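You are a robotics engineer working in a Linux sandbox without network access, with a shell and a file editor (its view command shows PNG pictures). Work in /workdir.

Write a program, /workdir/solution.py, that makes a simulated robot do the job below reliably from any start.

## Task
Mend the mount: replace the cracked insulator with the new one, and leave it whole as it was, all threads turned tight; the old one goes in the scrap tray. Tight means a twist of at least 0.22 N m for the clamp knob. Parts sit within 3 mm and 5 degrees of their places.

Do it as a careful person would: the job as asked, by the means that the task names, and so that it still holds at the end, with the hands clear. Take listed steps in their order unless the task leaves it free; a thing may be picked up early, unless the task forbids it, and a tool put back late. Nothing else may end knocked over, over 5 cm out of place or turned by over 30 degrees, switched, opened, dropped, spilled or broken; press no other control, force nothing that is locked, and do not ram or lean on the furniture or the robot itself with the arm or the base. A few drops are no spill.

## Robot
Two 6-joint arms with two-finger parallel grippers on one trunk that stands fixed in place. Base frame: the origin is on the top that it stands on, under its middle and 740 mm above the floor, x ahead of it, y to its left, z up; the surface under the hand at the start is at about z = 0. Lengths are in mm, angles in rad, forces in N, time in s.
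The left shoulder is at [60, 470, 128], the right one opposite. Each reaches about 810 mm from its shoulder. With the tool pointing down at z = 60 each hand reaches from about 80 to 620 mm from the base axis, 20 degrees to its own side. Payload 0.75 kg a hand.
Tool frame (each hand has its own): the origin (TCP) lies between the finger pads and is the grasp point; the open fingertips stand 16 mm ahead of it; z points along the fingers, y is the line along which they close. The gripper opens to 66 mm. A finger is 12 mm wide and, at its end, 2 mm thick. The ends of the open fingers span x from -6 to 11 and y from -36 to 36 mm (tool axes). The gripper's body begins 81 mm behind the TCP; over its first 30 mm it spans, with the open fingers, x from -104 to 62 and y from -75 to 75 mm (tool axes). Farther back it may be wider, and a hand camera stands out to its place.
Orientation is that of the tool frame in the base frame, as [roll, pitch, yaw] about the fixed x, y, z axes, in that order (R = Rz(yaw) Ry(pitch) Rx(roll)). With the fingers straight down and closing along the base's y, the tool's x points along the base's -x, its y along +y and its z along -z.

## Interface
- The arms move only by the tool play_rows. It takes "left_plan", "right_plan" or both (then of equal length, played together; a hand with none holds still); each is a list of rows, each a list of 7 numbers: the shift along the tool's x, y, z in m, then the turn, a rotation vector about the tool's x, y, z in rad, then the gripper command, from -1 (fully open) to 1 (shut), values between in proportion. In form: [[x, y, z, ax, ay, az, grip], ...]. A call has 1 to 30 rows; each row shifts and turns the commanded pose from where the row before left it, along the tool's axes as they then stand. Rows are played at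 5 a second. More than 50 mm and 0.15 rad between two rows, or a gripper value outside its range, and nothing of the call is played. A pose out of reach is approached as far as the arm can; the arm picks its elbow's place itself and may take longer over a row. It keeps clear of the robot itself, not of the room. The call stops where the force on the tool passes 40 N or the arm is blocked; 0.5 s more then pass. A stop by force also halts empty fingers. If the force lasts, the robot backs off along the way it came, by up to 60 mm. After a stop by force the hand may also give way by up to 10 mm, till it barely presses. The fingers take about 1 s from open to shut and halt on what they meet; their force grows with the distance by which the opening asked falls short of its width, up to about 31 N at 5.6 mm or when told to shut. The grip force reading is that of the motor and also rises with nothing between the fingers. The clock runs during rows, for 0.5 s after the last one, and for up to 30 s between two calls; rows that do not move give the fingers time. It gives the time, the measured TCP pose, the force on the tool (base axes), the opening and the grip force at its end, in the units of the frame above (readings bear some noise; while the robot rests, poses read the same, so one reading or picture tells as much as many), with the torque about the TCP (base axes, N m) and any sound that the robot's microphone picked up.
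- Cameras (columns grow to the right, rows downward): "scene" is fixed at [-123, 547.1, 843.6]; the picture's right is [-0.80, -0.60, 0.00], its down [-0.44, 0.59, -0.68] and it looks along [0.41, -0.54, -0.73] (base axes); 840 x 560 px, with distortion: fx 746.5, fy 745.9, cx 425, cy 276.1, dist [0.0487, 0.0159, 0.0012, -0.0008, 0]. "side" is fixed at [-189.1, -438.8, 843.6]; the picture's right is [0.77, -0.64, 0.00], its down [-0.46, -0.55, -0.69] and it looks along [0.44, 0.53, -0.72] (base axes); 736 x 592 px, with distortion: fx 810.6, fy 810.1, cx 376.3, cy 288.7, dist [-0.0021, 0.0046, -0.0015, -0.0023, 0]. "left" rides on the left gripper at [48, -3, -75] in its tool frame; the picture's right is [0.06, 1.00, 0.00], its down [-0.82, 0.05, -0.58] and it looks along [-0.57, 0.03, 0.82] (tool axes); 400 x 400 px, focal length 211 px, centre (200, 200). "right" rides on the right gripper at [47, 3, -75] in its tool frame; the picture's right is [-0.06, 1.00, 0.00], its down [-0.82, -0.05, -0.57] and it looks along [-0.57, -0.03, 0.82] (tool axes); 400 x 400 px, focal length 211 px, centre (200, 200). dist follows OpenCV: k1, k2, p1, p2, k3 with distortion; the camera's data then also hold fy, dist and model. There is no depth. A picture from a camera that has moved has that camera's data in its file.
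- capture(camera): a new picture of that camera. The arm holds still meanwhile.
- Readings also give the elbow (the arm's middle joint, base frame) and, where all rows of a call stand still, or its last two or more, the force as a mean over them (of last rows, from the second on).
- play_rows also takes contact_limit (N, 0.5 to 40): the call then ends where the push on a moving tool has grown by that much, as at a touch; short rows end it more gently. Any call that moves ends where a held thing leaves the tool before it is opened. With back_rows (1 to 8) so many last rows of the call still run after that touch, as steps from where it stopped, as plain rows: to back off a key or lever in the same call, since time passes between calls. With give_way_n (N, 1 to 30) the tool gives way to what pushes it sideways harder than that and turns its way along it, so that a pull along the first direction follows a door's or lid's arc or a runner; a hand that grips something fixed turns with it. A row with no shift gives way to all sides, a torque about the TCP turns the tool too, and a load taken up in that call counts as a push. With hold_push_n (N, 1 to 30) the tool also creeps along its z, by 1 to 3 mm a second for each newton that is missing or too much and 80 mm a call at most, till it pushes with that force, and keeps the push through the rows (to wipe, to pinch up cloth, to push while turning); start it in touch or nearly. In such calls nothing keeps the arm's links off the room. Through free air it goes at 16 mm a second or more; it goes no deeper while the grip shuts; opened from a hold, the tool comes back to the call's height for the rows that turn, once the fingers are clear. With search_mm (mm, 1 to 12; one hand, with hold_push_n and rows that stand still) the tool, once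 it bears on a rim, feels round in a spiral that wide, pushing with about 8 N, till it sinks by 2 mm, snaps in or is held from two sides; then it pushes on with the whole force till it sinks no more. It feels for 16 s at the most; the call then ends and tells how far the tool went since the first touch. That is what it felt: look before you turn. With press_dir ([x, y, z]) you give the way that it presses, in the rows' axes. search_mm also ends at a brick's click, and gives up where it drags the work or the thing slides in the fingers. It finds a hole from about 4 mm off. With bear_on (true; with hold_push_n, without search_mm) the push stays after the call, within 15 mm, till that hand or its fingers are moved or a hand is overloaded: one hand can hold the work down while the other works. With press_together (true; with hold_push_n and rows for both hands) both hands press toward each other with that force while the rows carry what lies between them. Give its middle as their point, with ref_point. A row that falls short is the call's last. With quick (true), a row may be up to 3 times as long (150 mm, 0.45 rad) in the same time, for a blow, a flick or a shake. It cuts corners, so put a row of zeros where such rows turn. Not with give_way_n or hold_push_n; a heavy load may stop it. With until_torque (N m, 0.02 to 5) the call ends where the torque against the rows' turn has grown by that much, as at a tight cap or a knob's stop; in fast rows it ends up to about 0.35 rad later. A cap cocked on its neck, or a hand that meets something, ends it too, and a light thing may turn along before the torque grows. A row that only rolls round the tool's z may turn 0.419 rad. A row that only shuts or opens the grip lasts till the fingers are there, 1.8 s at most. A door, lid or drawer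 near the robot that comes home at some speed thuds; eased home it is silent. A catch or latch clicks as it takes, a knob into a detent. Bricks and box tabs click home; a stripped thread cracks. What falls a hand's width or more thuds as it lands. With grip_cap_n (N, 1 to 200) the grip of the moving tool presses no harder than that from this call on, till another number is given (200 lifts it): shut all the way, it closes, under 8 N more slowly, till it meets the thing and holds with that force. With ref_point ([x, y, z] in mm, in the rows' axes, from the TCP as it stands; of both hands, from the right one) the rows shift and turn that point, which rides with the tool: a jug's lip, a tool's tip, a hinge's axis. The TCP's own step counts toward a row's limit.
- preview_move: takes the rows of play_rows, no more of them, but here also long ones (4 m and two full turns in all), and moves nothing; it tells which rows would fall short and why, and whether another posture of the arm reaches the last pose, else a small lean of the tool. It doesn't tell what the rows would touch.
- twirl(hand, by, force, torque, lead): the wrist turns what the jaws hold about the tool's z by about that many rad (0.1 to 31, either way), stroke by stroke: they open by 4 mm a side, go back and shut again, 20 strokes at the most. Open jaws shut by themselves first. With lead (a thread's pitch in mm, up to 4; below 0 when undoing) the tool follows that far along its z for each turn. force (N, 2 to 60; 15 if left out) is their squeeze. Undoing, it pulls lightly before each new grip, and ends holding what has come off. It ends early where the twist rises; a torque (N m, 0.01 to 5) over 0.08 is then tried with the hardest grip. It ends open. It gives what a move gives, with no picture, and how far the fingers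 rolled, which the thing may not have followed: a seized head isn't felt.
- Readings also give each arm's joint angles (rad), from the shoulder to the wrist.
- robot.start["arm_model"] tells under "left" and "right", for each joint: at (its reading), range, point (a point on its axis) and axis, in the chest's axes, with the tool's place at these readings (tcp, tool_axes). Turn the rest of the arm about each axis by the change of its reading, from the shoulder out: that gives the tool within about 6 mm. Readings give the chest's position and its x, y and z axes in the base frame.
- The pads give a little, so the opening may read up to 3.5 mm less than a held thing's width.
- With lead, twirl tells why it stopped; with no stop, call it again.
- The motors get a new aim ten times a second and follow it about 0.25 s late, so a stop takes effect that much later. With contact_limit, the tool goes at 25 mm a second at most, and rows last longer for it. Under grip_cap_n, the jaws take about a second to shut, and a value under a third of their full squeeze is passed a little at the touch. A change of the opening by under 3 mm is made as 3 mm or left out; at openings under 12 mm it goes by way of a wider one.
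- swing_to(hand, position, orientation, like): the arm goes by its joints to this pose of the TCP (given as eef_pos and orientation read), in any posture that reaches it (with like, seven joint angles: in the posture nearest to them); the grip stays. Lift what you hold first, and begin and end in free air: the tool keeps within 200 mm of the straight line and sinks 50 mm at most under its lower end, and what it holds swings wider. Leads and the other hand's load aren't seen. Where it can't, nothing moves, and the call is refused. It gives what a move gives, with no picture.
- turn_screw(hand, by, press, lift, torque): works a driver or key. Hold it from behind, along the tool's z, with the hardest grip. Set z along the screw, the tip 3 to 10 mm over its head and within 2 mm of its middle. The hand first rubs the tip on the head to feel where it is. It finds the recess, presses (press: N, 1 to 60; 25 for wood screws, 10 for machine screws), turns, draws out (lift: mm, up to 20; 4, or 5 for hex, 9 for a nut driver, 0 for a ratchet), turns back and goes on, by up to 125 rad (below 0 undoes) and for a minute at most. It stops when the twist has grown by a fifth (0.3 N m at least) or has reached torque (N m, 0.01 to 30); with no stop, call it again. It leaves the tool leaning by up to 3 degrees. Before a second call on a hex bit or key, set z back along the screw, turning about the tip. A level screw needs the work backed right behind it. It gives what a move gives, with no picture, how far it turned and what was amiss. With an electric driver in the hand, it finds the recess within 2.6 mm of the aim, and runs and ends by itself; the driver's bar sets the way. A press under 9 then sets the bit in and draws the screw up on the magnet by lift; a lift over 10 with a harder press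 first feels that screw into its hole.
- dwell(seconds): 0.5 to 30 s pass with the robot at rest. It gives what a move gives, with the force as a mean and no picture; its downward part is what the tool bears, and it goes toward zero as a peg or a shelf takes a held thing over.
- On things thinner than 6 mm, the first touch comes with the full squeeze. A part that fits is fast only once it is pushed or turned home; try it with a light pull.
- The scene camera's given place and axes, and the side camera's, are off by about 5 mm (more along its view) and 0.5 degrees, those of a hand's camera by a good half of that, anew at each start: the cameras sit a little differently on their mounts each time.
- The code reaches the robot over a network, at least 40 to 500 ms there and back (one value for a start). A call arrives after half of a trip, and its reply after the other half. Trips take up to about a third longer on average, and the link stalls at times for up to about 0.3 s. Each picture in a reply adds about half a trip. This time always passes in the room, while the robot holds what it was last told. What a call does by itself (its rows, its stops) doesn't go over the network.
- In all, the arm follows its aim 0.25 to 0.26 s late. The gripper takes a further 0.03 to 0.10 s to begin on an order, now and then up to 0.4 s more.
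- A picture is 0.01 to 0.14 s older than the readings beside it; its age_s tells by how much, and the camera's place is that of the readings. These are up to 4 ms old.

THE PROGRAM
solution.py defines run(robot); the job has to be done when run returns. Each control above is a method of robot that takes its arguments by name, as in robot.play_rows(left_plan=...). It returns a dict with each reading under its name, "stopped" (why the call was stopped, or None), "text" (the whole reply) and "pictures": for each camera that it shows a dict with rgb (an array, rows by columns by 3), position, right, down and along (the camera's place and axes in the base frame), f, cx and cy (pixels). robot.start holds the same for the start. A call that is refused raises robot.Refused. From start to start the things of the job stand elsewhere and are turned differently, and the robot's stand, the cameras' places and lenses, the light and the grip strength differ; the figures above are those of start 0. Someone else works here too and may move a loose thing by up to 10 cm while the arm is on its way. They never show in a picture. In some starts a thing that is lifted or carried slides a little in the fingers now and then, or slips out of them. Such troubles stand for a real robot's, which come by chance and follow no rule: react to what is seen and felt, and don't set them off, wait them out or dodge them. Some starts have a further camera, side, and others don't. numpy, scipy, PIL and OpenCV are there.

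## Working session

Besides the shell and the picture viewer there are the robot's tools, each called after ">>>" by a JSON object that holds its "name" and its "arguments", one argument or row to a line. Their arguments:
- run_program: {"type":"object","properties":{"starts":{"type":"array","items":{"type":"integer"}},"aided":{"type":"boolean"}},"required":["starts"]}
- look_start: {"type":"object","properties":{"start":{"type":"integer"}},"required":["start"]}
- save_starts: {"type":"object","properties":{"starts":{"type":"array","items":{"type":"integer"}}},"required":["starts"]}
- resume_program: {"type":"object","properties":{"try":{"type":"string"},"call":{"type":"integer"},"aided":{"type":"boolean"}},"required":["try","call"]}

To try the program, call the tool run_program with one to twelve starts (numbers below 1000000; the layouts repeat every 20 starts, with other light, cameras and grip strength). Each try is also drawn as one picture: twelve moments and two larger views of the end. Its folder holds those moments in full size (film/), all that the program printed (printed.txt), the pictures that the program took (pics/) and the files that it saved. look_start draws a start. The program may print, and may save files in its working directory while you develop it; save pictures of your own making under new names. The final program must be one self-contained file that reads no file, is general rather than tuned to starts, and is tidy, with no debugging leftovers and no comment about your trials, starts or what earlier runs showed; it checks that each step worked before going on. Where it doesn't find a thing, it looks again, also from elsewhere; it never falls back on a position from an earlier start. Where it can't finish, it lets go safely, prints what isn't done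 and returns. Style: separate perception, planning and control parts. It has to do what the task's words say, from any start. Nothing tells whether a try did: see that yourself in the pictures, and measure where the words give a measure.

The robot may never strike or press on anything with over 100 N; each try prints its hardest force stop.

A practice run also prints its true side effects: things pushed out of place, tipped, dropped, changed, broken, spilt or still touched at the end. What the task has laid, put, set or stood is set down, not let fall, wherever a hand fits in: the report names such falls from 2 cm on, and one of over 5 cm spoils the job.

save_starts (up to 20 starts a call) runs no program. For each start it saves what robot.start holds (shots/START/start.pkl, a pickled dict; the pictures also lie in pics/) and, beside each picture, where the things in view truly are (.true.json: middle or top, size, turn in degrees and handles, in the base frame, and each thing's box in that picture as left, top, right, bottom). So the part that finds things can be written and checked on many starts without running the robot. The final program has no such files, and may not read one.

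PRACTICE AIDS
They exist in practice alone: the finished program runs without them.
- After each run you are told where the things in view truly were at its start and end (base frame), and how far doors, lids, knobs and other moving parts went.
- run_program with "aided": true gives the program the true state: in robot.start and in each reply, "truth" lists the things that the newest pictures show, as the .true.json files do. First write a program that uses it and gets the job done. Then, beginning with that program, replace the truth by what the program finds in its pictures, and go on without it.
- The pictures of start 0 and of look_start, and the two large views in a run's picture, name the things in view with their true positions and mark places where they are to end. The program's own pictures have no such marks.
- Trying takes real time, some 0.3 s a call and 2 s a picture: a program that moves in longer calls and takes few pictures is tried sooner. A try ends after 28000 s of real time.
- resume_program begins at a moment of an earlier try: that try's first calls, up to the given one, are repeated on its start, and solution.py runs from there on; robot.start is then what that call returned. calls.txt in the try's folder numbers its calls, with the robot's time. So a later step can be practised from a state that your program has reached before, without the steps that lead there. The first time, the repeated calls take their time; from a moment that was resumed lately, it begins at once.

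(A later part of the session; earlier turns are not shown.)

```bash
cd /workdir; cat src/3_observer.py
```

```text
SURE, CLEAR, CERTAIN = 0.55, 0.78, 0.85   # scores from which a thing is seen, seen well and seen beyond doubt
BENCH_MIDDLE, BENCH_RADIUS = np.array([180.0, 0.0]), 450.0
FLAT, PROPPED, ANYHOW = (0.7, 0.008), (2.0, 0.03), (12.0, 0.2)   # how unsure a thing's height and lean are


def likeliest(sightings):
    return max(sightings, key=lambda sighting: sighting.score)


def spins_freely(thing):
    return thing.shape.is_round and abs(thing.pose[2, 2]) > 0.96


def loose_spread(thing, level, height, lean):
    """How far a loose thing may be from its believed pose."""
    yaw = 0.001 if spins_freely(thing) else 2 * level / thing.shape.size[1]
    return in_own_axes(spread([level, level, height], [lean, lean, yaw]), thing.pose)


def all_yaws(thing):
    return [0.0] if spins_freely(thing) else np.arange(-12, 12) * np.pi / (12 if thing.shape.is_round else 24)


class Observer:
    """What is known of the bench, kept up to date from pictures. The mount's plate anchors all poses."""

    def __init__(self, robot):
        self.robot = robot
        self.plate = None
        self.things = []
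        self.relief = np.zeros((0, 3))   # points on tall things of unknown shape

    def without(self, *things):
        return [thing for thing in self.things if thing not in things and not thing.lost]

    def loose_parts(self):
        return [thing for thing in self.without() if thing.shape.grip_z and not thing.mounted]

    # ---- taking pictures

    def fixed_views(self):
        """New pictures of the fixed cameras, shifted to agree with the mount where they show it."""
        views = [View(self.robot.capture(camera=name)["pictures"][name])
                 for name in ("scene", "side") if name in self.robot.start["pictures"]]
        for view in views if self.plate else []:
            fit = fit_pose([view], self.plate, spread([9, 9, 0.5], [0.002, 0.002, 0.01]),
                           riders=self.without(self.plate), reaches=WIDE)
            if fit.support > 0.4:
                view.pose = self.plate.pose @ inverse(fit.pose) @ view.pose
        return views

    def look(self, arm):
        """A picture of the hand's camera. It corrects where the hand is, and where its load is."""
        view = View(self.robot.capture(camera=arm.side)["pictures"][arm.side])
        eye = arm.hand_eye
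        arm.joints = arm.chain.solve(view.pose @ inverse(eye.reported_camera))
        if not eye.knows_fingers and arm.load is None and arm.width > 60:
            eye.learn_fingers(view, arm.width)
        view.hide_fingers(eye.camera_on_hand(), arm.width)
        view.pose = eye.camera(arm.joints)
        view.shows_mount = self.plate is not None and self._take_bearings(arm, view)
        view.shows_load = arm.load is not None and self._measure_load(arm, view)
        return view

    def _take_bearings(self, arm, view):
        eye, plate = arm.hand_eye, self.plate
        held = [arm.load.at(arm.pose @ arm.grasp)] if arm.load else []
        riders = self.without(plate, arm.load)
        leeway = eye.leeway(arm.joints, plate.pose)
        doubt = np.sqrt(np.trace(leeway[:3, :3])) * view.focal[0] / np.linalg.norm(plate.middle() - view.eye)
        starts = [None]
        if doubt > 6 and not eye.knows_mount:
            yaws = yaw_of(plate.pose) + np.radians(np.arange(-9, 10, 3))
            starts += search(view, plate.at(np.eye(4)), held, plate.pose[:2, 3], 60, yaws)
        fits = [fit_pose([view], plate, leeway, held, riders, WIDE if doubt > 2 else NEAR, start) for start in starts]
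        fit = max(fits, key=lambda fit: fit.count * fit.support)
        if fit.support < 0.6 or fit.count < (25 if eye.knows_mount else 55):
            return False
        eye.learn(arm.joints, plate.pose, fit)
        view.pose = eye.camera(arm.joints)
        return True

    def _measure_load(self, arm, view):
        load, others = arm.load, self.without(arm.load)
        load.pose = arm.pose @ arm.grasp
        for slide, pitch, reaches, enough in ((1.0, 0.015, CLOSE, 0.8), (4.0, 0.06, WIDE, SURE), (8.0, 0.2, WIDE, 0.7)):
            leeway = in_own_axes(spread([slide, 0.7, slide], [0.012, pitch, 0.001 if load.shape.is_round else 0.02]),
                                 arm.grasp)
            fit = fit_pose([view], load, leeway, others, reaches=reaches)
            if fit.support > enough:
                arm.grasp, load.pose = inverse(arm.pose) @ fit.pose, fit.pose
                return True
        return False

    # ---- what gravity tells

    def gap_under(self, thing, pose):
        """How far a thing at this pose would fall; below 0 if it would be sunk into something."""
        points = carry(pose, thing.shape.skin)
        gaps = np.sort(points[:, 2] - heights_at(self.without(thing), points))
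        grazing = np.sum(gaps[:len(gaps) // 10] < -6)
        return min(gaps[grazing], points[:, 2].min())

    def rested(self, thing, pose):
        """The pose made square if it nearly is, and lowered onto what is just under it."""
        shape, lean = thing.shape, lean_of(pose)
        rest = min(shape.rests, key=lambda rest: abs(rest - lean))
        square = abs(rest - lean) < 0.2 and (shape.is_round or abs(abs(pose[2, 1]) - np.sin(rest)) < 0.045)
        if square or shape.is_round:
            level = square and rest in (UPRIGHT, UPSIDE_DOWN)
            yaw = yaw_of(pose) if level else np.arctan2(pose[0, 2], -pose[1, 2])
            turned = upright(*carry(pose, shape.middle), yaw) @ turn(rest if square else lean, 0, 0)
            pose = turned @ shift(*-shape.middle)
        gap = self.gap_under(thing, pose)
        return raised(pose, -gap) if abs(gap) < 5 else pose

    # ---- checking on things

    def confirm(self, view, thing, level=6.0):
        """Whether the picture shows a loose thing about where it is believed to be. If so, its pose is corrected."""
        others, resting = self.without(thing), thing.at(self.rested(thing, thing.pose))
        square = abs(resting.pose[2, :3]).max() > 0.9999
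        leeway = loose_spread(resting, level, *(FLAT if square else PROPPED))
        fit = fit_pose([view], resting, leeway, others, reaches=WIDE if level > 3 else NEAR)
        if judge([view], thing, fit, others) < SURE:
            return False
        thing.pose = fit.pose
        return True

    def turns_out_overturned(self, view, holder):
        """Whether a close picture shows the holder's lips on its other face. If so, its pose is corrected."""
        poses = holder.pose, holder.pose @ shift(0, 0, KNOB_SEAT - HOLDER_SEAT) @ turn(np.pi, 0, 0)
        trials = [holder.at(pose) for pose in poses]
        same, other = (fit_pose([view], trial, loose_spread(trial, 6.0, 6.0, 0.05), self.without(holder), reaches=WIDE)
                       for trial in trials)
        clearly = other.support > 0.7 and other.count * other.support > 1.15 * same.count * same.support
        if not clearly or self.gap_under(holder, other.pose) < -4:
            return False
        holder.pose = other.pose
        return True

    def on_studs(self, view, part):
        """Whether the picture shows a part at its seat, and a knob at any height. If so, its pose is noted."""
        others = self.without(part)
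        rise = (STUD_TOP - KNOB_SEAT) / 2 if part.shape is KNOB else 0.0
        leeway = spread([0.8, 0.8, 1 + rise], [0.008] * 3)
        fit = fit_pose([view], part.at(raised(part.seat, rise)), leeway, others)
        height = fit.pose[2, 3] - part.seat[2, 3]
        if judge([view], part, fit, others) < SURE or apart(fit.pose, part.seat) > 3 or abs(height - rise) > rise + 3:
            return False
        part.pose = raised(part.seat, np.clip(height, 0, 2 * rise))
        part.mounted, part.lost = True, False
        return True

    def looks_bare(self, view, thing, pose):
        """Whether the bench is bare where the thing is to rest, as far as the picture shows it."""
        level = upright(*pose[:2, 3], 0, yaw_of(pose))
        extent = carry(inverse(level) @ pose, thing.shape.skin)[:, :2]
        points = carry(level, sheet(*np.c_[extent.min(0) - 8, extent.max(0) + 8], 0, 7))
        pixels = view.project(points)
        seen = view.shows(pixels) & (first_hit(self.without(), view.eye, points - view.eye)[2] < 0)
        tints = nearest(view.tint, pixels)
        strange = (np.linalg.norm(tints[:, :2], axis=1) > 0.12) | (tints[:, 2] < -0.17)
        return (strange & seen).sum() <= 3 + 0.1 * seen.sum()

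    def tell_cracked(self, views, insulators):
        """The one of two insulators that is burnt black and not red, or None if the pictures leave a doubt."""
        red, seen = np.transpose([count_colour(views, old, self.without(old)) for old in insulators])
        shares = red / np.maximum(seen, 1)
        return insulators[shares.argmin()] if seen.min() >= 60 and np.ptp(shares) > 0.35 else None

    # ---- searching

    def _suggestions(self, view, thing, centre, radius, tumbled):
        """Poses near a level place that the picture hints at: on the bench, then at each level of the mount."""
        shape, others, places = thing.shape, self.without(thing), [(0, centre, radius)]
        if tumbled and np.linalg.norm(self.plate.middle()[:2] - centre) < radius + 120:
            near = (centre, radius) if radius < 120 else (self.plate.middle()[:2], 120)
            places += [(level, *near) for level in (PLATE_TOP, 40, HOLDER_SEAT, STUD_TOP)]
        # A long thing does not land on its end; it stands so only if it was put so.
        rests = [rest for rest in (shape.rests if tumbled else [UPRIGHT])
                 if shape.is_round or rest != ON_SIDE or abs(lean_of(thing.pose) - rest) < 0.3]
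        for level, centre, radius in places:
            trials = [thing.at(raised(shape.grounded(turn(rest, 0, 0)), level)) for rest in rests]
            yield [thing.at(pose) for trial in trials
                   for pose in search(view, trial, others, centre, radius, all_yaws(trial))]

    def _sighting(self, views, thing, trial, unsureness):
        """A suggested pose, fitted to the pictures.

        It scores less if it floats, and nothing if it is sunk or has borrowed the outline of a round part under it.
        """
        others, leeway = self.without(thing), loose_spread(trial, 6.0, *unsureness)
        fit = fit_pose(views[:1], trial, leeway, others, reaches=WIDE if unsureness is ANYHOW else NEAR)
        if len(views) > 1:
            fit = fit_pose(views, trial, leeway, others, reaches=WIDE, start=fit.pose)
        gap, middle = self.gap_under(thing, fit.pose), carry(fit.pose, thing.shape.middle)
        under = [part for part in self.loose_parts() if np.linalg.norm((part.middle() - middle)[:2]) < 28]
        if gap < -12 or any(part is not thing and part.shape.is_round and thing.shape.is_round for part in under):
            return Sighting(fit.pose, 0.0)
        doubt = np.clip(0.03 * (abs(gap) - 3), 0, 0.3) + 0.05 * (unsureness is ANYHOW)
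        return Sighting(fit.pose, judge(views, thing, fit, others) - doubt)

    def _recognise(self, views, thing, centre, radius, tumbled, shunned=()):
        """The likeliest pose of a loose thing near a level place. The first picture suggests poses, all judge them."""
        sightings = [Sighting(thing.pose, 0.0)]
        for trials in self._suggestions(views[0], thing, centre, radius, tumbled):
            sightings += [self._sighting(views, thing, trial, unsureness)
                          for trial in trials for unsureness in ([FLAT, ANYHOW] if tumbled else [FLAT])
                          if all(np.linalg.norm(trial.middle()[:2] - place) > 30 for place in shunned)]
            if likeliest(sightings).score > CERTAIN:
                break
        return likeliest(sightings)

    def spot(self, views, thing, centre=BENCH_MIDDLE, radius=BENCH_RADIUS, tumbled=False, shunned=()):
        """Whether one of the pictures shows a thing within the radius. If so, its pose is noted."""
        return self.note(thing, likeliest(self._recognise([view], thing, centre, radius, tumbled, shunned)
                                          for view in views))

    def examine(self, views, thing):
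        """How a thing lies near its pose, as pictures from several sides have it."""
        if not views:
            return Sighting(thing.pose, 0.0)
        return likeliest(self._recognise(order, thing, thing.middle()[:2], 50, True) for order in (views, views[::-1]))

    def note(self, thing, sighting, enough=SURE):
        if sighting.score < enough:
            return False
        pose = self.rested(thing, sighting.pose)
        if lean_of(pose) < 1 and pose[:3, 0] @ thing.pose[:3, 0] < 0:
            pose = pose @ turn(0, 0, np.pi)
        thing.pose, thing.lost, thing.mounted = pose, False, False
        if thing not in self.things:
            self.things.append(thing)
        return True

    def spot_mount(self, views, parts):
        """Look for the mount, which has these parts at these seats, and note it and them."""
        plate, best = Thing("mount", PLATE), Sighting(None, 0.0)
        leeway = spread([6, 6, 0.3], [0.001, 0.001, 0.08])
        for view in views:
            for pose in search(view, plate, [], BENCH_MIDDLE, 300, all_yaws(plate)):
                riders = [part.at(pose @ seat) for part, seat in parts.items()]
                fit = fit_pose([view], plate.at(pose), leeway, riders=riders)
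                riders = [part.at(fit.pose @ seat) for part, seat in parts.items()]
                best = likeliest([best, Sighting(fit.pose, judge([view], plate, fit, riders))])
            if best.score > 0.7:
                break
        if best.score < 0.45:
            return False
        plate.pose = upright(*best.pose[:2, 3], 0, yaw_of(best.pose))
        for part, seat in parts.items():
            part.pose = part.seat = plate.pose @ seat
            part.mounted = True
        self.plate, self.things = plate, [plate, *parts]
        return True

    def add_relief(self, first, second):
        points = triangulate(first, second)
        on_mount = (abs(carry(inverse(self.plate.pose), points)) < (65, 125, 135)).all(1)
        tall = points[(points[:, 2] > 65) & (points[:, 2] < 300) & ~on_mount]
        self.relief = flattened(np.vstack([self.relief, tall]))
```

```bash
cd /workdir; cat src/4_planning.py
```

```text
# =============================================================================
# Planning
# =============================================================================

OPEN = 66.0
LOOKOUT_HEIGHT = 250.0
MOST_TILT = np.radians(50)   # of the hand near the bench

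Grip = namedtuple("Grip", "grasp opening")


@lru_cache
def hand_points(width=OPEN):
    """Points of the hand in the tool frame: fingers from the tips up, camera, rail, the box behind it and the wrist."""
    half = width / 2
    finger = np.vstack([sheet((-6, 11), (half, half + 3), 16), sheet((-8, 12), (half, half + 6), 8),
                        sheet((-10, 13), (half, half + 10), 0), sheet((-14, 15), (half, half + 17), -16),
                        sheet((-24, 24), (half, half + 30), -44)])
    return np.vstack([finger, finger * (1, -1, 1), sheet((30, 66), (-15, 15), -62, 15),
                      sheet((-36, 36), (-75, 75), -68, 18), sheet((-106, -40), (-28, 28), -92, 18),
                      *(line((-108, -34, z), (-108, 34, z), 13)[0] for z in (-106, -120, -135)),
                      *(ring((0, 0), 45, z, 28)[0] for z in (-150, -200))])


def usual_grasp(shape):
    """The pose of a standing thing in the tool frame when it is held from above by its middle."""
    return inverse(hand_down(0, 0, shape.grip_z, np.pi / 2))


def width_held(shape, grasp):
    return shape.size[2 if abs(grasp[1, 2]) > 0.7 else 0]


def same_looking_turns(shape):
    return np.arange(0, 2 * np.pi, np.pi / 12 if shape.is_round else np.pi)


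def stands(thing):
    return lean_of(thing.pose) < 0.6


class Terrain:
    """How high things stand on the bench, cell by cell, and the same widened by some margins."""

    CELL, CORNER, CELLS = 2.0, np.array([-200.0, -660.0]), (480, 660)
    PLACES = CORNER + CELL * np.moveaxis(np.indices(CELLS), 0, -1)
    MARGINS = (0, 2, 4, 8, 16, 28)
    STEEPEST = 1.8   # a tall thing of unknown shape is taken to spread at this slope below its points
    # As discs (x, radius, top): the robot's foot with its mast, which leans back, and the stand of an arm.
    TRUNK = [(0, 52, 60), (0, 42, 110)] + [(30 - 0.3 * z, 24, z) for z in range(130, 520, 25)]
    STAND = [(0, 108, 10), (0, 72, 90), (0, 50, 180), (-90, 62, 85), (-140, 62, 85), (-190, 62, 85)]

    def __init__(self, ground, things):
        height = ground.copy()
        for thing in things:
            near = (abs(self.PLACES - thing.middle()[:2]) < 0.7 * thing.shape.size.max() + 8).all(-1)
            height[near] = np.maximum(height[near], heights_at([thing], self.PLACES[near]))
        self.heights = {0: height}
        for last, margin in zip(self.MARGINS, self.MARGINS[1:]):
            disc = cv2.getStructuringElement(cv2.MORPH_ELLIPSE, (1 + 2 * int((margin - last) / self.CELL),) * 2)
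            self.heights[margin] = cv2.dilate(self.heights[last], disc)

    @classmethod
    def ground(cls, relief, shoulders):
        """The heights of what never moves: the robot's own parts and the tall things."""
        height = np.zeros(cls.CELLS, np.float32)
        xs, ys = np.moveaxis(cls.PLACES, -1, 0)
        for x, y, z in relief:
            np.maximum(height, z - cls.STEEPEST * np.hypot(xs - x, ys - y), out=height)
        for (x, y, _), discs in [((0, 0, 0), cls.TRUNK)] + [(place, cls.STAND) for place in shoulders]:
            for ahead, radius, top in discs:
                np.maximum(height, top * (np.hypot(xs - x - ahead, ys - y) < radius), out=height)
        return height

    def overlap(self, points, margin):
        """How far a set of points (the last but one axis) would have to rise to be clear with this margin."""
        cells = np.clip(np.round((points[..., :2] - self.CORNER) / self.CELL).astype(int), 0, np.subtract(self.CELLS, 1))
        return (self.heights[margin][cells[..., 0], cells[..., 1]] - points[..., 2]).max(-1)

    def room(self, points):
        """The widest margin with which a set of points is clear; below 0 if it is not clear at all."""
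        return np.max([np.where(self.overlap(points, margin) < 1, margin, -20) for margin in self.MARGINS], axis=0)


def can_work_at(chain, place):
    """Whether the arm can pick at this level place, and lift what it picked."""
    return min(chain.slack(np.r_[place[:2], z]) for z in (20, 140)) > 0


# ---- holding things

def rest_for(shape, grasp):
    """The most upright rest at which a held thing can be put down."""
    return next((rest for rest in shape.rests if abs(lean_of(FINGERS_DOWN @ grasp) - rest) < MOST_TILT), UPRIGHT)


def is_usual(shape, grasp):
    """Whether a thing is held well from above by its middle. A knob has to be right on the line that the hand rolls about."""
    aside, _, slid = carry(grasp, shape.middle) - carry(usual_grasp(shape), shape.middle)
    most_lean, most_aside = (0.12, 5) if shape is KNOB else (0.3, 12)
    return lean_of(FINGERS_DOWN @ grasp) < most_lean and abs(aside) < most_aside and slid < 9


def rights(thing, grasp):
    return rest_for(thing.shape, grasp) < lean_of(thing.pose) - 0.5


def grasps_for(thing):
    """The ways to hold a thing as it lies, each with its merit. The best let it be put down more upright."""
    shape = thing.shape
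    holds = [(turn(0, 0, angle) @ shift(0, along, 0), -30 * (along != 0) - abs(along) / 3)
             for angle in same_looking_turns(shape) for along in ([0] if thing.mounted else shape.holds)]
    if stands(thing):
        return [(shift(0, 0, 8) @ turn(0, pitch, 0) @ shift(0, 0, -8) @ usual_grasp(shape) @ hold, merit - 120 * abs(pitch))
                for pitch in ([0] if thing.mounted else [0, 0.5, -0.5]) for hold, merit in holds]
    back = max(4.0, (21 - shape.middle[2]) * np.sqrt(2))
    approaches = [(slant, side) for slant in np.radians(np.arange(15, 181, 15)) for side in (np.pi / 2, -np.pi / 2)]
    approaches += [(ON_SIDE, 0), (ON_SIDE, np.pi)] * shape.is_round
    grasps = []
    for slant, side in approaches:
        for hold, merit in holds:
            grasp = inverse(hold @ shift(*shape.middle) @ turn(slant, 0, 0) @ hand_down(0, 0, back, side))
            hand = thing.pose @ inverse(grasp)
            camera_above, canted = hand[2, 0] > -0.3, abs(hand[2, 1])
            if camera_above and canted < 0.55 and tilt_of(hand) < MOST_TILT:
                tilts = tilt_of(hand), abs(lean_of(FINGERS_DOWN @ grasp) - rest_for(shape, grasp))
                grasps.append((grasp, merit + 200 * rights(thing, grasp) - 30 * max(tilts) - 60 * canted))
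    return grasps


def plan_grip(terrain, chain, thing, facing, righting_only=False):
    """How to take a thing so that the fingers have the most room, or None if they have none.

    Among equals, the hand keeps the side by which it held the thing before, and then has its yaw nearest to facing.
    """
    options = []
    for grasp, merit in grasps_for(thing):
        hand, width = thing.pose @ inverse(grasp), width_held(thing.shape, grasp)
        if chain.slack(hand[:3, 3], hand[:3, 2]) < 0 or (righting_only and not rights(thing, grasp)):
            continue
        merit += 7 * (thing.last_grasp is not None and grasp[:3, 0] @ thing.last_grasp[:3, 0] > 0)
        merit -= 2 * abs(wrapped(hand_yaw(hand) - facing))
        rooms = {opening: min(terrain.room(carry(hand, hand_points(opening))), (opening - width) / 2 - 1)
                 for opening in (OPEN, width + 14, width + 6)}
        opening = max(rooms, key=rooms.get)
        if rooms[opening] >= 0:
            options.append((merit + 3 * min(rooms[opening], 6) + rooms[opening], hand, Grip(grasp, opening)))
    for _, hand, grip in sorted(options, key=lambda option: -option[0]):
        if chain.can_take(hand) and chain.can_take(at_height(hand, thing.top() + 45)):
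            return grip
    return None


def plan_shove(terrain, chain, thing):
    """The poses between which the shut fingers push a wedged thing to where it can be taken, or None."""
    skin, middle = thing.skin(), thing.middle()
    for distance in range(30, 151, 15):
        for yaw in yaw_of(thing.pose) + same_looking_turns(thing.shape):
            way = heading(yaw + np.pi / 2)
            behind = skin[(skin - middle) @ way < ((skin - middle) @ way).min() + 8]
            place = middle + way * (((behind - middle) @ way).min() - 18)
            start = hand_down(*place[:2], max(0, behind[:, 2].min()) + 18, yaw)
            start = min(start, start @ turn(0, 0, np.pi), key=lambda hand: abs(chain.spin(place, hand_yaw(hand))))
            end = shift(*way * (distance + 12)) @ start
            steps = np.linspace(0, distance, 12)[:, None, None] * way
            blocked = max(terrain.overlap(carry(start, hand_points(0)) + steps, 2).max(),
                          terrain.overlap(skin + steps, 0).max() - max(0, terrain.overlap(skin, 0)) - 3)
            freed = shift(*(middle + distance * way)[:2], 0) @ thing.shape.grounded(
                upright(0, 0, 0, yaw_of(thing.pose)) if stands(thing) else thing.pose)
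            if (blocked < 1 and chain.can_take(start) and chain.can_take(end)
                    and terrain.room(carry(freed, thing.shape.skin)) >= 4
                    and plan_grip(terrain, chain, thing.at(freed), yaw)):
                return start, end
    return None


def plan_turn(terrain, chain, shape, pose, grasp, facing):
    """Of the poses at which a held thing looks the same, the one that leaves the hand the most room.

    Among equals, a long thing is not turned, and the hand's yaw is nearest to facing. Gives the hand's pose or None.
    """
    points, best = hand_points(), (-np.inf, None)
    for angle in same_looking_turns(shape):
        hand = pose @ turn(0, 0, angle) @ inverse(grasp)
        if chain.can_take(hand):
            merit = 7 * (angle == 0 and not shape.is_round) - 2 * abs(wrapped(hand_yaw(hand) - facing))
            best = max(best, (min(terrain.room(carry(hand, points)), 16) + merit, hand), key=lambda entry: entry[0])
    return best[1]


def plan_rest(shape, grasp):
    """The most upright way in which a held thing can be put down, as its pose over the origin."""
    held, rest = FINGERS_DOWN @ grasp, rest_for(shape, grasp)
    return shape.grounded(turn(*unit(np.cross(held[:3, 2], (0, 0, 1))) * (lean_of(held) - rest)) @ held)


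def can_be_righted(terrain, chain, thing):
    """Whether a lying thing can be taken so as to put it down more upright, even if it rolls a little."""
    return all(plan_grip(terrain, chain, thing.at(nudged(thing.pose, twist)), 0, righting_only=True)
               for twist in [(18, 0, 0, 0, 0, 0.1), (-18, 0, 0, 0, 0, -0.1), (0, 18, 0, 0, 0, -0.1), (0, -18, 0, 0, 0, 0.1)])


def plan_spot(terrain, chains, thing, grasp, shunned):
    """A free place for a held thing at which all these arms can take it, as its pose there, or None.

    Shunned tells for level places what it costs to take them.
    """
    rest = plan_rest(thing.shape, grasp)
    places = np.mgrid[50:430:12.0, -380:381:12.0, 0:1].reshape(3, -1).T
    for chain in chains:
        places = places[(chain.slack(places + (0, 0, 20)) > 0) & (chain.slack(places + (0, 0, 140)) > 0)]
    cost = np.linalg.norm(places[:, :2] - thing.middle()[:2], axis=1) + shunned(places)
    points = np.vstack([carry(rest @ inverse(grasp), hand_points()), carry(rest, thing.shape.skin[::2])])
    points[:, 2] = np.maximum(points[:, 2], 0)
    yaws = np.arange(-np.pi, np.pi, np.pi / 6)
    totals = []
    for yaw in yaws:
        room = terrain.room(carry(turn(0, 0, yaw), points) + places[:, None])
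        spin = np.max([abs(chain.spin(places, yaw + hand_yaw(rest @ inverse(grasp)))) for chain in chains], axis=0)
        totals.append(np.where((room >= 4) & (spin < Chain.MOST_SPIN - 0.2), cost + 12 * (28 - room) + 10 * spin, np.inf))
    for turned, at in zip(*np.unravel_index(np.argsort(totals, axis=None)[:1500], np.shape(totals))):
        put = thing.at(upright(*places[at], yaws[turned]) @ rest)
        if (totals[turned][at] < np.inf
                and all(chains[0].can_take(raised(put.pose, by) @ inverse(grasp)) for by in (0, 70))
                and (stands(put) or can_be_righted(terrain, chains[0], put))):
            return put.pose
    return None


# ---- getting about

def lifted_clear(terrain, chain, stops, points, ceiling):
    """The poses, raised as far as it takes to swing these points through them clear of everything, or None."""
    height = min(stop[2, 3] for stop in stops)
    while height <= min(ceiling, 40 + max(chain.lifted(stop, ceiling)[2, 3] for stop in stops)):
        route = [chain.lifted(stop, height) for stop in stops]
        joints = [chain.solve(stop) for stop in route]
        path = [chain.forward(angles)[0] for leg in zip(joints, joints[1:]) for angles in np.linspace(*leg, 30)]
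        short = 14 + terrain.overlap(np.vstack([carry(pose, points) for pose in path]), 8)
        if short <= 0:
            return route
        height += np.clip(short, 6, 40)
    return None


def plan_route(terrain, chain, start, goal, points):
    """Poses that the hand swings through, from right above the start to right above the goal, or None.

    The way is direct if it can be low, else it goes round by one more pose.
    """
    ends = np.array([start[:3, 3], goal[:3, 3]])
    spins = chain.spin(ends, np.array([hand_yaw(start), hand_yaw(goal)]))
    places = np.vstack([ends, ends.mean(0) + sheet((-120, 120), (-120, 120), 0, 65)])
    places = places[chain.slack(places) > 0]
    places = places[np.linalg.norm(places[:, None] - ends, axis=-1).sum(1).argsort()]
    ways = [[start, goal]] + [[start, hand_down(*place, chain.bearing(place) + spin), goal]
                              for place in places for spin in (*spins, spins.mean())]
    for ceiling in (max(190, *ends[:, 2]) + 20, 330):
        for stops in ways:
            route = lifted_clear(terrain, chain, stops, points, ceiling)
            if route:
                return route
    return None


def plan_stroke(terrain, chain, place):
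    """The least and the greatest yaw between which the hand can roll freely at a knob, or None."""
    yaws = chain.bearing(place) + np.arange(-2.7, 2.71, 0.15)
    points = np.array([carry(hand_down(*place, yaw), hand_points(54)) for yaw in yaws])
    runs, count = ndimage.label(terrain.overlap(points, 16) <= 0)
    if not count:
        return None
    free = yaws[runs == 1 + np.bincount(runs)[1:].argmax()]
    return free[0], free[-1]


def plan_lookouts(terrain, chain, place, height=LOOKOUT_HEIGHT):
    """Poses from which the hand's camera sees a level place, each from another side."""
    points, poses = hand_points(), []
    for yaw in chain.bearing(place) + np.radians([0, 100, -100, 50, -50, 150, -150]):
        for distance in np.array([0.7, 0.45, 0.95, 0.2]) * height:
            pose = hand_down(*(place - distance * heading(yaw))[:2], height, yaw)
            if chain.can_take(pose) and terrain.room(carry(raised(pose, -20), points)) >= 16:
                poses.append(pose)
                break
    return poses
```

```bash
cd /workdir; sed -n 1,330p src/6_job.py
```

```text
# =============================================================================
# The job
# =============================================================================

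THREAD_PITCH = 1.5
SEATING_TWIST = 0.15   # N m; a rise by this much tells that a knob has met the holder
TIGHT_TWIST = 0.40     # N m as read: the 0.22 that are asked, the wrist's own friction and a margin
THREAD_PULL = 13.5     # N as read: more than the arm's friction, less than makes the fingers slide
TOUCH = 22.0           # N; a push that grows by this much ends a careful move
STROKE_OPENING = 52.0  # of the fingers while they roll back round a knob
ATTEMPTS = 5
SWEEP = [np.array([x, y, 0.0]) for x in (140, 340) for y in (250, 0, -250)]


@contextmanager
def lost_on_setback(thing):
    """For moves that may displace a thing if they go wrong."""
    try:
        yield
    except Setback:
        thing.lost = True
        raise


class Workshop:
    """The two arms at the bench, and the skills that the job is made of."""

    def __init__(self, robot):
        self.arms = [Arm(robot, "left"), Arm(robot, "right")]
        self.observer = Observer(robot)
        self.look = self.observer.look
        self.busy = None
        self.ground = self.map_ground()

    def persist(self, step):
        """Do a step. After a setback, get clear and do what is left of it."""
        setback = None
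        for _ in range(2 * ATTEMPTS):
            try:
                if setback:
                    self.get_clear()
                return step()
            except Setback as error:
                setback = error
                print(f"Setback: {setback}.")
        raise Failure(setback)

    def give_up(self):
        """Set down what is held and take the hands away."""
        self.get_clear()
        for arm in self.arms:
            if arm.load:
                self.park(arm)
        self.withdraw()

    # ---- getting about

    def get_clear(self):
        arm = self.busy
        if arm is None:
            return
        arm.relax()
        if arm.load is None and arm.opening == 0 and arm.width > 6:
            arm.set_opening(min(OPEN, arm.width + 14))
        arm.reach(arm.chain.lifted(arm.pose, 140), 5, 8, step=10)
        if arm.load is None:
            arm.set_opening(OPEN)

    def map_ground(self):
        return Terrain.ground(self.observer.relief, [arm.chain.shoulder for arm in self.arms])

    def terrain(self, *without):
        return Terrain(self.ground, self.observer.without(*without))

    def nearest_arms(self, place):
        return sorted(self.arms, key=lambda arm: np.linalg.norm(arm.chain.shoulder - place) - 30 * (arm is self.busy))

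    def arms_for(self, place, name):
        """The arms that can work at a place, the nearer one first."""
        able = [arm for arm in self.nearest_arms(place) if can_work_at(arm.chain, place)]
        if not able:
            raise Failure(f"the {name} is out of reach")
        return able

    def takers(self, thing):
        """The arms that can pick a thing; if there is none, the nearest one."""
        if thing.mounted:
            return self.arms_for(thing.middle(), thing.name)
        terrain, arms = self.terrain(thing), self.nearest_arms(thing.middle())
        return [arm for arm in arms if plan_grip(terrain, arm.chain, thing, 0)] or arms[:1]

    def travel(self, arm, goal, level=2.0, height=3.0):
        """Take the hand up, across and down to a pose, with the other arm out of the way."""
        if self.busy not in (arm, None):
            self.withdraw()
        self.busy = arm
        points = hand_points(arm.width)
        if arm.load:
            points = np.vstack([points, carry(arm.grasp, arm.load.shape.skin)])
        route = plan_route(self.terrain(arm.load), arm.chain, arm.pose, goal, points)
        if route is None:
            raise Setback(f"the {arm.side} hand has no free way")
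        if arm.pose[2, 3] < route[0][2, 3] - 3:
            arm.reach(route[0], 4, 5, step=12)
        for stop in route[1:]:
            arm.swing(stop)
        arm.reach(goal, level, height)

    def withdraw(self):
        if self.busy:
            self.travel(self.busy, self.busy.home, 15, 15)
            self.busy = None

    # ---- finding things

    def views_of(self, place, height, count):
        """Pictures of a place from one side after the other."""
        lookouts = [(arm, pose) for arm in self.nearest_arms(place)
                    for pose in plan_lookouts(self.terrain(), arm.chain, place, height)]
        for arm, pose in lookouts[:count]:
            self.travel(arm, pose, 10, 10)
            yield self.look(arm)

    def find_mount(self, parts):
        for arm in self.arms:
            self.look(arm)
            arm.swing(arm.home)
        if self.observer.spot_mount(self.observer.fixed_views(), parts):
            return
        for arm in self.arms:
            side = np.sign(arm.chain.shoulder[1])
            for y, yaw in ((260, -0.8), (120, 0)):
                self.travel(arm, hand_down(130, y * side, arm.home[2, 3], yaw * side), 10, 10)
                if self.observer.spot_mount([self.look(arm)], parts):
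                    return
        raise Failure("the mount was not found")

    def survey(self):
        """Let each arm take its bearings from the mount, and map what stands tall on the bench."""
        views, middle = [], self.observer.plate.middle()
        for arm in self.arms[::-1]:
            for lookout in plan_lookouts(self.terrain(), arm.chain, middle):
                if lookout[0, 3] < middle[0] + 40 and not (arm.hand_eye.knows_mount and arm.hand_eye.knows_fingers):
                    self.travel(arm, lookout, 10, 10)
                    views.append(self.look(arm))
            if not arm.hand_eye.knows_mount:
                raise Failure(f"the {arm.side} hand's camera does not find the mount")
            for number, y in enumerate((90, 160, 230, 300)):
                self.travel(arm, hand_down(170, y * np.sign(arm.chain.shoulder[1]), LOOKOUT_HEIGHT, 0), 10, 10)
                views.append(self.look(arm))
                if number:
                    self.observer.add_relief(*views[-2:])
                    self.ground = self.map_ground()
        return views

    def find_cracked(self, views, insulators):
        views = list(views)
        more = self.views_of(self.observer.plate.middle(), 170, 8)
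        while (cracked := self.observer.tell_cracked(views, insulators)) is None:
            views.append(next(more, None))
            if views[-1] is None:
                raise Failure("neither insulator can be told to be the cracked one")
        return cracked

    def sights(self, thing, everywhere):
        """Pictures that may show a lost thing, each with where to search: round its last place, then everywhere."""
        if thing in self.observer.things:
            place = thing.middle()
            for view in self.views_of(place, 200, 3):
                yield view, place[:2], 180
        if everywhere:
            self.withdraw()
            for view in self.observer.fixed_views():
                yield view, BENCH_MIDDLE, BENCH_RADIUS
            for place in SWEEP:
                for view in self.views_of(place, LOOKOUT_HEIGHT, 2):
                    yield view, place[:2], 200

    def locate(self, thing, everywhere=True):
        """Whether a search finds a thing, on the studs or from two sides wherever it lies.

        A doubtful sighting counts only once further pictures have brought no better one.
        """
        observer, best, examined = self.observer, Sighting(thing.pose, 0.0), []
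        for number, (view, centre, radius) in enumerate(self.sights(thing, everywhere)):
            if thing.seat is not None and observer.on_studs(view, thing):
                return True
            last_seen, enough = thing.pose, max(SURE, CLEAR - 0.04 * number)
            for _ in range(2):
                if best.score < enough and observer.spot([view], thing, centre, radius, True, examined):
                    examined.append(thing.middle()[:2])
                    views = list(self.views_of(thing.middle(), max(160, thing.top() + 90), 2))
                    best = likeliest([best, observer.examine(views, thing)])
                    thing.pose, thing.lost = last_seen, True
                else:
                    break
            if observer.note(thing, best, enough):
                return True
        return observer.note(thing, best)

    def is_in_place(self, thing):
        """Whether a loose thing is seen where it is believed to be. If not, it counts as lost."""
        thing.lost = not any(self.observer.confirm(view, thing) for view in self.views_of(thing.middle(), 160, 2))
        return not thing.lost

    def find(self, thing):
        """Search for a thing, and for those beside it that it may have knocked away."""
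        beside = [other for other in self.observer.loose_parts() if other is not thing and apart(other.pose, thing.pose) < 220]
        knocked = [other for other in beside if not self.is_in_place(other)]
        if not self.locate(thing):
            raise Failure(f"the {thing.name} was not found within reach")
        for other in knocked:
            self.locate(other, everywhere=False)

    def check_place(self, arm, thing, level):
        view = self.look(arm)
        if thing.mounted:
            return
        if thing.shape is HOLDER and self.observer.turns_out_overturned(view, thing):
            raise Setback(f"the {thing.name} lies the other way up")
        if not self.observer.confirm(view, thing, level):
            thing.lost = True
            raise Setback(f"the {thing.name} is not where it was")

    # ---- picking and putting

    def facing(self, arm, place):
        """The hand's yaw at which its camera has the most of the mount before it."""
        way = self.observer.plate.middle()[:2] - place[:2]
        return np.arctan2(way[1], way[0]) if np.linalg.norm(way) > 20 else arm.chain.bearing(place)

    def bearer(self, thing):
        return next((arm for arm in self.arms if arm.load is thing), None)

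    def shut_on(self, arm, thing, width):
        arm.set_opening(0)
        if not arm.holds(width):
            thing.lost = True
            raise Setback(f"the fingers missed the {thing.name}")

    def pick(self, arm, thing):
        """Take a thing from where it lies, or off the studs, and lift it clear."""
        terrain = self.terrain(thing)
        grip = plan_grip(terrain, arm.chain, thing, self.facing(arm, thing.middle()))
        if grip is None:
            self.make_room(arm, thing)
            raise Setback(f"the {thing.name} had to be got free")

        def hand():
            return thing.pose @ inverse(grip.grasp)

        top = max(thing.top(), STUD_TOP * thing.mounted)
        self.travel(arm, at_height(hand(), top + 45))
        self.check_place(arm, thing, 6.0)
        if terrain.room(carry(hand(), hand_points(grip.opening))) < 0:
            raise Setback(f"the {thing.name} leaves the fingers less room than it seemed")
        roomy, arm.opening = grip.opening == OPEN, grip.opening
        with lost_on_setback(thing):
            arm.reach(at_height(hand(), top + 26), 2 if roomy else 0.8, 4, step=5, contact_limit=TOUCH)
            arm.reach(raised(hand(), 3), 2.5, 3, step=5, contact_limit=TOUCH)
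            self.check_place(arm, thing, 2.0)
            arm.reach(hand(), 1.0 if roomy else 2.0, 1.2)
        self.shut_on(arm, thing, width_held(thing.shape, grip.grasp))
        arm.load, arm.grasp = thing, inverse(arm.pose) @ thing.pose
        arm.grasp[1, 3] -= carry(arm.grasp, thing.shape.middle)[1]
        if thing.mounted and not thing.shape.is_round:
            thing.last_grasp = grip.grasp
        self.lift(arm)

    def make_room(self, arm, thing):
        """Free a thing that the fingers cannot get round: put a loose part elsewhere, or push the thing itself."""
        beside = [part for part in self.observer.loose_parts() if part is not thing and gap_between(part, thing) < 90
                  and plan_grip(self.terrain(part), self.takers(part)[0].chain, part, 0)]
        in_the_way = [part for part in beside if plan_grip(self.terrain(thing, part), arm.chain, thing, 0)]
        push = None if in_the_way or thing.mounted else plan_shove(self.terrain(thing), arm.chain, thing)
        if push:
            return self.shove(arm, thing, *push)
        if not beside:
            raise Failure(f"the {thing.name} lies where the fingers cannot get at it")
        part = min(in_the_way or beside, key=lambda part: gap_between(part, thing))
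        propped, taker = gap_between(part, thing) < 10, self.takers(part)[0]
        self.pick(taker, part)
        self.park(taker, away_from=thing)
        if propped and not thing.mounted:
            self.is_in_place(thing)

    def shove(self, arm, thing, start, end):
        self.travel(arm, at_height(start, thing.top() + 45))
        self.check_place(arm, thing, 6.0)
        arm.set_opening(0)
        arm.reach(start, 2.5, 2, step=5, contact_limit=TOUCH)
        arm.aim(end, step=5, free=False, contact_limit=TOUCH)
        thing.pose, thing.lost = shift(*(arm.pose - start)[:3, 3]) @ thing.pose, True

    def lift(self, arm):
        thing = arm.load
        rise = max(25, 15 + self.terrain(thing).overlap(thing.skin(), 16))
        arm.reach(arm.chain.lifted(arm.pose, arm.pose[2, 3] + min(rise, STUD_TOP + 20)), 4, 5, step=7)
        thing.mounted = False
        self.look(arm)

    def let_go(self, arm):
        thing = arm.load
        arm.relax()
        arm.load = None
        arm.set_opening(min(OPEN, width_held(thing.shape, arm.grasp) + 14))
        arm.opening = OPEN
        arm.reach(at_height(arm.pose, thing.top() + 45), 4, 6, step=10)

    def set_down(self, arm, pose):
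        """Lower the load onto its place from right above it, and let go."""
        thing, hand = arm.load, pose @ inverse(arm.grasp)
        floor = thing.at(pose).bottom()
        fingers_first = max(0, floor - carry(hand, hand_points(arm.width))[:, 2].min())
        arm.reach(raised(hand, 14), 2, 2, step=10)
        arm.aim(raised(hand, fingers_first - 2.5), step=2.5, free=False, contact_limit=TOUCH)
        arm.check_load()
        is_down = thing.bottom() < floor + fingers_first + 5
        self.let_go(arm)
        if not (is_down and self.observer.confirm(self.look(arm), thing, 4.0)):
            thing.lost = True
            raise Setback(f"the {thing.name} does not rest as it was put")

    def park(self, arm, for_both=False, away_from=None):
        """Set the load down on a free spot of the bench, if asked on one that both arms reach.

        A heavy part is not taken over the small ones if that can be helped.
        """
        thing, refused = arm.load, [away_from.middle()] if away_from else []
        small = [other.middle() for other in self.observer.loose_parts() if other.shape.is_round and not thing.shape.is_round]
```

```bash
cd /workdir; sed -n 331,643p src/6_job.py
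```

```text
        chains = [arm.chain] + [other.chain for other in self.arms if for_both and other is not arm]

        def shunned(places):
            slacks = np.array([other.chain.slack(places + (0, 0, 60)) for other in self.arms])
            near_limit, shared = np.maximum(0, 100 - slacks.max(0)), slacks.min(0) > -40
            near_refused = sum(np.linalg.norm((places - place)[:, :2], axis=1) < 110 for place in refused)
            passed_over = sum(np.clip(130 - distance_to_ways(place, thing.middle(), places), 0, 70) for place in small)
            return 4 * near_limit + 150 * shared * (not for_both) + 1000 * near_refused + 2 * passed_over

        for _ in range(ATTEMPTS):
            pose = plan_spot(self.terrain(thing), chains, thing, arm.grasp, shunned)
            if pose is None:
                break
            self.travel(arm, raised(pose, 70) @ inverse(arm.grasp))
            if self.observer.looks_bare(self.look(arm), thing, pose):
                return self.set_down(arm, pose)
            refused.append(pose[:3, 3])
        raise Failure(f"there is no free spot for the {thing.name}")

    def righter(self, thing):
        """The arm that is to stand a thing up. An insulator is alike at both ends, so either may count as its top."""
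        terrain, poses = self.terrain(thing), [thing.pose]
        if thing.shape in (SOUND_INSULATOR, CRACKED_INSULATOR) and not stands(thing):
            poses.append(thing.pose @ shift(0, 0, thing.shape.size[2]) @ turn(np.pi, 0, 0))
        for arm in self.nearest_arms(thing.middle()):
            for pose in poses:
                if plan_grip(terrain, arm.chain, thing.at(pose), 0, righting_only=True):
                    thing.pose = pose
                    return arm
        return self.takers(thing)[0]

    def stand_up(self, thing):
        """See to it that a loose thing stands upright on the bench, a quarter turn at a time."""
        for _ in range(ATTEMPTS):
            if lean_of(thing.pose) < 0.045 and thing.bottom() < 3:
                return
            arm = self.righter(thing)
            self.pick(arm, thing)
            self.park(arm)
        raise Failure(f"the {thing.name} does not come upright")

    def fetch(self, thing, place):
        """Pick a thing with an arm that can take it to a place; if there is none, pass it over on the bench."""
        bringers = self.arms_for(place, f"place for the {thing.name}")
        for _ in range(ATTEMPTS):
            if not self.bearer(thing):
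                if not thing.mounted:
                    self.stand_up(thing)
                self.pick(min(self.takers(thing), key=lambda arm: arm not in bringers), thing)
            arm = self.bearer(thing)
            if arm in bringers and is_usual(thing.shape, arm.grasp):
                return arm
            self.park(arm, for_both=arm not in bringers)
        raise Failure(f"the {thing.name} cannot be taken straight from above")

    def hand_for(self, arm, pose, yaw):
        """The hand's pose that has the load at this pose, or turned so that it looks the same, nearest to a yaw."""
        angle = wrapped(yaw - hand_yaw(pose @ inverse(arm.grasp)))
        if not arm.load.shape.is_round:
            angle = np.pi * np.round(angle / np.pi)
        return pose @ turn(0, 0, angle) @ inverse(arm.grasp)

    def yaw_at(self, arm, pose, facing):
        """The hand's best yaw for putting its load at a pose."""
        hand = plan_turn(self.terrain(arm.load), arm.chain, arm.load.shape, pose, arm.grasp, facing)
        if hand is None:
            self.start_over(arm, "is held so that it does not get to its place")
        return hand_yaw(hand)

    def start_over(self, arm, trouble):
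        """Put the load down, to take it anew."""
        thing = arm.load
        self.lift(arm)
        self.park(arm)
        raise Setback(f"the {thing.name} {trouble}")

    # ---- on the studs

    def line_up(self, arm, yaw, gap):
        """Hold the load over its seat, with its foot this far above the studs."""
        above = at_height(arm.load.seat, STUD_TOP + gap)
        for _ in range(4):
            arm.reach(self.hand_for(arm, above, yaw), 0.6, 1.5, step=8)
            if self.look(arm).shows_load and arm.is_at(self.hand_for(arm, above, yaw), 0.8, 2):
                break

    def bring(self, arm, yaw):
        """Take the load to just above its seat."""
        self.travel(arm, self.hand_for(arm, at_height(arm.load.seat, STUD_TOP + 30), yaw))
        self.look(arm)
        if not is_usual(arm.load.shape, arm.grasp):
            self.start_over(arm, "has slid in the fingers")

    def put_on(self, thing):
        """Thread a part onto the studs and lower it to its seat."""
        if thing.lost:
            self.find(thing)
        if thing.mounted:
            return
        seat = thing.seat
        arm = self.fetch(thing, seat[:3, 3])
        yaw = self.yaw_at(arm, seat, self.facing(arm, seat[:3, 3]))
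        self.bring(arm, yaw)
        for _ in range(ATTEMPTS):
            self.line_up(arm, yaw, 5)
            arm.aim(self.hand_for(arm, at_height(seat, STUD_TOP - 6), yaw), step=3, free=False)
            arm.check_load()
            self.look(arm)
            if thing.pose[2, 3] < STUD_TOP - 3 and lean_of(thing.pose) < 0.05:
                break
        else:
            self.start_over(arm, "does not go onto the studs")
        arm.aim(self.hand_for(arm, raised(seat, -2), yaw), step=5, free=False)
        arm.check_load()
        if thing.pose[2, 3] > seat[2, 3] + 4:
            raise Setback(f"the {thing.name} does not go down to its seat")
        self.let_go(arm)
        if not self.observer.on_studs(self.look(arm), thing):
            thing.lost = True
            raise Setback(f"the {thing.name} is not seen at its seat")

    def keep_on(self, part):
        """See to it that a part is still on the studs."""
        if part.mounted and not any(self.observer.on_studs(view, part) for view in self.views_of(part.middle(), 170, 3)):
            part.lost = True
        self.put_on(part)

    def follows_pull(self, arm):
        """Pull lightly at the knob in the fingers. It stays if its thread holds."""
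        start = arm.pose
        for pull in (4, 7, 10, 13):
            arm.aim(raised(start, pull), step=8, free=False)
            if arm.force[2] < -THREAD_PULL:
                arm.relax()
                return False
            if arm.pose[2, 3] > start[2, 3] + 6:
                break
        return True

    def stroke_range(self, arm, knob):
        yaws = plan_stroke(self.terrain(knob), arm.chain, knob.seat[:3, 3] + (0, 0, KNOB.grip_z + 5))
        if yaws is None or yaws[1] - yaws[0] < 1:
            raise Failure(f"there is no room to turn the {knob.name}")
        return yaws

    def grip_knob(self, arm, knob, yaw):
        """Shut the fingers on a knob that is on its stud."""
        if arm is not self.busy or apart(arm.pose, knob.seat) > 8 or arm.pose[2, 3] > STUD_TOP + 40:
            self.travel(arm, hand_down(*knob.seat[:2, 3], STUD_TOP + 55, yaw))
            self.look(arm)
        arm.reach(hand_down(*knob.seat[:2, 3], knob.pose[2, 3] + KNOB.grip_z, yaw), 1.0, 2, step=10)
        self.shut_on(arm, knob, KNOB.size[0])

    def unscrew(self, arm, knob):
        """Turn a knob till it comes off its stud, and lift it."""
        first, last = self.stroke_range(arm, knob)
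        for _ in range(int(60 / (last - first))):
            self.grip_knob(arm, knob, first)
            arm.roll(last - first, lead=THREAD_PITCH)
            height = min(STUD_TOP, knob.pose[2, 3] + THREAD_PITCH * (last - first) / (2 * np.pi))
            knob.pose = at_height(knob.seat, height)
            arm.grasp = inverse(arm.pose) @ upright(*arm.pose[:2, 3], height)
            if height > STUD_TOP - 2.5 and self.follows_pull(arm):
                arm.load, knob.pose = knob, arm.pose @ arm.grasp
                return self.lift(arm)
            arm.set_opening(STROKE_OPENING)
            arm.roll(first - last)
        raise Failure(f"the {knob.name} does not come off")

    def start_thread(self, knob):
        """Set a knob on its stud and turn it till its thread holds. Gives the arm that did it."""
        seat = knob.seat
        arm = self.fetch(knob, seat[:3, 3])
        last, first = self.stroke_range(arm, knob)
        self.bring(arm, first)
        for _ in range(ATTEMPTS):
            self.line_up(arm, first, 3)
            arm.aim(self.hand_for(arm, at_height(seat, STUD_TOP - 2.5), first), step=3, free=False)
            arm.check_load()
            if self.look(arm).shows_load and apart(knob.pose, seat) < 1.3:
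                arm.roll(last - first, 0.25, THREAD_PITCH)
                arm.check_load()
                if not self.follows_pull(arm):
                    arm.load, knob.pose, knob.mounted = None, at_height(seat, STUD_TOP - 2), True
                    arm.set_opening(STROKE_OPENING)
                    arm.roll(first - last)
                    return arm
                arm.reach(raised(arm.pose, 5), 3, 3)
                arm.roll(first - last)
        self.start_over(arm, "does not take its thread")

    def turn_down(self, arm, angle):
        """One clockwise stroke with the knob in the fingers. Gives how far it went, and whether the knob is tight."""
        start = arm.joints[5]
        if arm.roll(-angle, 0.15, THREAD_PITCH, until_torque=SEATING_TWIST):
            for _ in range(int(angle / 0.06)):
                if abs(arm.joints[5] - start) >= angle or arm.torque[2] >= TIGHT_TWIST:
                    break
                arm.roll(-0.06, rest=2)
        return abs(arm.joints[5] - start), arm.torque[2] >= TIGHT_TWIST

    def screw_on(self, knob):
        """Put a knob on its stud and turn it tight."""
        if knob.lost:
            self.find(knob)
        if knob.mounted:
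            self.unscrew(self.takers(knob)[0], knob)
        arm = self.start_thread(knob)
        last, first = self.stroke_range(arm, knob)
        for _ in range(int(50 / (first - last))):
            self.grip_knob(arm, knob, first)
            turned, tight = self.turn_down(arm, first - last)
            knob.pose = at_height(knob.seat, max(KNOB_SEAT, knob.pose[2, 3] - THREAD_PITCH * turned / (2 * np.pi)))
            if tight:
                break
            arm.set_opening(STROKE_OPENING)
            arm.roll(turned)
        else:
            raise Setback(f"the {knob.name} does not get tight")
        twist = arm.torque[2]
        arm.set_opening(OPEN)
        arm.reach(raised(arm.pose, 45), 4, 6, step=10)
        self.observer.on_studs(self.look(arm), knob)
        if knob.pose[2, 3] > KNOB_SEAT + 3.5:
            raise Setback(f"the {knob.name} jams above the holder")
        print(f"The {knob.name} is tight: the wrist read {twist:.2f} N m.")

    def take_off(self, thing):
        """Take a part off the mount and stand it on the bench."""
        if thing.lost:
            self.find(thing)
        if thing.mounted and not self.bearer(thing):
            (self.unscrew if thing.shape is KNOB else self.pick)(self.takers(thing)[0], thing)
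        if self.bearer(thing):
            self.park(self.bearer(thing))
        self.stand_up(thing)

    def scrap(self, thing, tray):
        """Put a part into the tray, unless it is there."""
        for sought in (thing, tray):
            if sought.lost:
                self.find(sought)
        inside = (abs(carry(inverse(tray.pose), thing.middle())) < (*TRAY.size[:2] / 2 - 15, 35)).all()
        if inside and not self.bearer(thing):
            return
        arm = self.fetch(thing, tray.middle())
        yaw = self.yaw_at(arm, upright(*tray.pose[:2, 3], TRAY_FLOOR), arm.chain.bearing(tray.middle()))
        self.travel(arm, self.hand_for(arm, upright(*tray.pose[:2, 3], 90), yaw))
        self.check_place(arm, tray, 6.0)
        self.set_down(arm, self.hand_for(arm, upright(*tray.pose[:2, 3], TRAY_FLOOR), yaw) @ arm.grasp)


class Repair:
    """The parts of the mount, and the steps that mend it."""

    def __init__(self, robot):
        self.shop = Workshop(robot)
        self.knobs = [Thing(f"{side} knob", KNOB) for side in ("right", "left")]
        self.insulators = [Thing("insulator", SOUND_INSULATOR) for _ in STUD_PLACES]
        self.bar, self.holder = Thing("feed bar", BAR), Thing("holder", HOLDER)
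        self.spare, self.tray = Thing("new insulator", SOUND_INSULATOR), Thing("scrap tray", TRAY)
        self.cracked = self.sound = None

    def take_stock(self):
        shop, observer = self.shop, self.shop.observer
        seats = {self.bar: shift(0, 0, BAR_SEAT), self.holder: shift(0, 0, HOLDER_SEAT)}
        for knob, insulator, y in zip(self.knobs, self.insulators, STUD_PLACES):
            seats.update({knob: shift(0, y, KNOB_SEAT), insulator: shift(0, y, PLATE_TOP)})
        if observer.plate is None:
            shop.find_mount(seats)
        views = shop.survey()
        for thing in (self.spare, self.tray):
            if not observer.spot(views, thing):
                shop.find(thing)
        self.cracked = shop.find_cracked(views, self.insulators)
        self.cracked.name, self.cracked.shape = "cracked insulator", CRACKED_INSULATOR
        self.spare.seat = self.cracked.seat
        self.sound = next(old for old in self.insulators if old is not self.cracked)

    def check_scrap(self):
        self.shop.is_in_place(self.cracked)
        self.shop.scrap(self.cracked, self.tray)

    def steps(self):
        shop = self.shop
        return [
            ("find the parts", self.take_stock),
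            *((f"take off the {part.name}", partial(shop.take_off, part))
              for part in (*self.knobs, self.holder, self.bar)),
            ("scrap the cracked insulator", lambda: shop.scrap(self.cracked, self.tray)),
            ("put on the new insulator", partial(shop.put_on, self.spare)),
            ("see that the sound insulator is still in place", lambda: shop.keep_on(self.sound)),
            *((f"put on the {part.name}", partial(shop.put_on, part)) for part in (self.bar, self.holder)),
            *((f"screw the {knob.name} tight", partial(shop.screw_on, knob)) for knob in self.knobs),
            ("see that the cracked insulator is still in the tray", self.check_scrap),
            ("take the hands clear", shop.withdraw),
        ]


def run(robot):
    repair = Repair(robot)
    steps = repair.steps()
    try:
        while steps:
            repair.shop.persist(steps[0][1])
            steps.pop(0)
        print("The mount is mended, and the cracked insulator is in the scrap tray.")
    except (Failure, robot.Refused) as error:
        print(f"Stopped: {error}. Not done: {'; '.join(text for text, _ in steps)}.")
        try:
            repair.shop.persist(repair.shop.give_up)
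        except (Failure, robot.Refused) as later:
            print(f"The hands could not be taken clear: {later}.")
```

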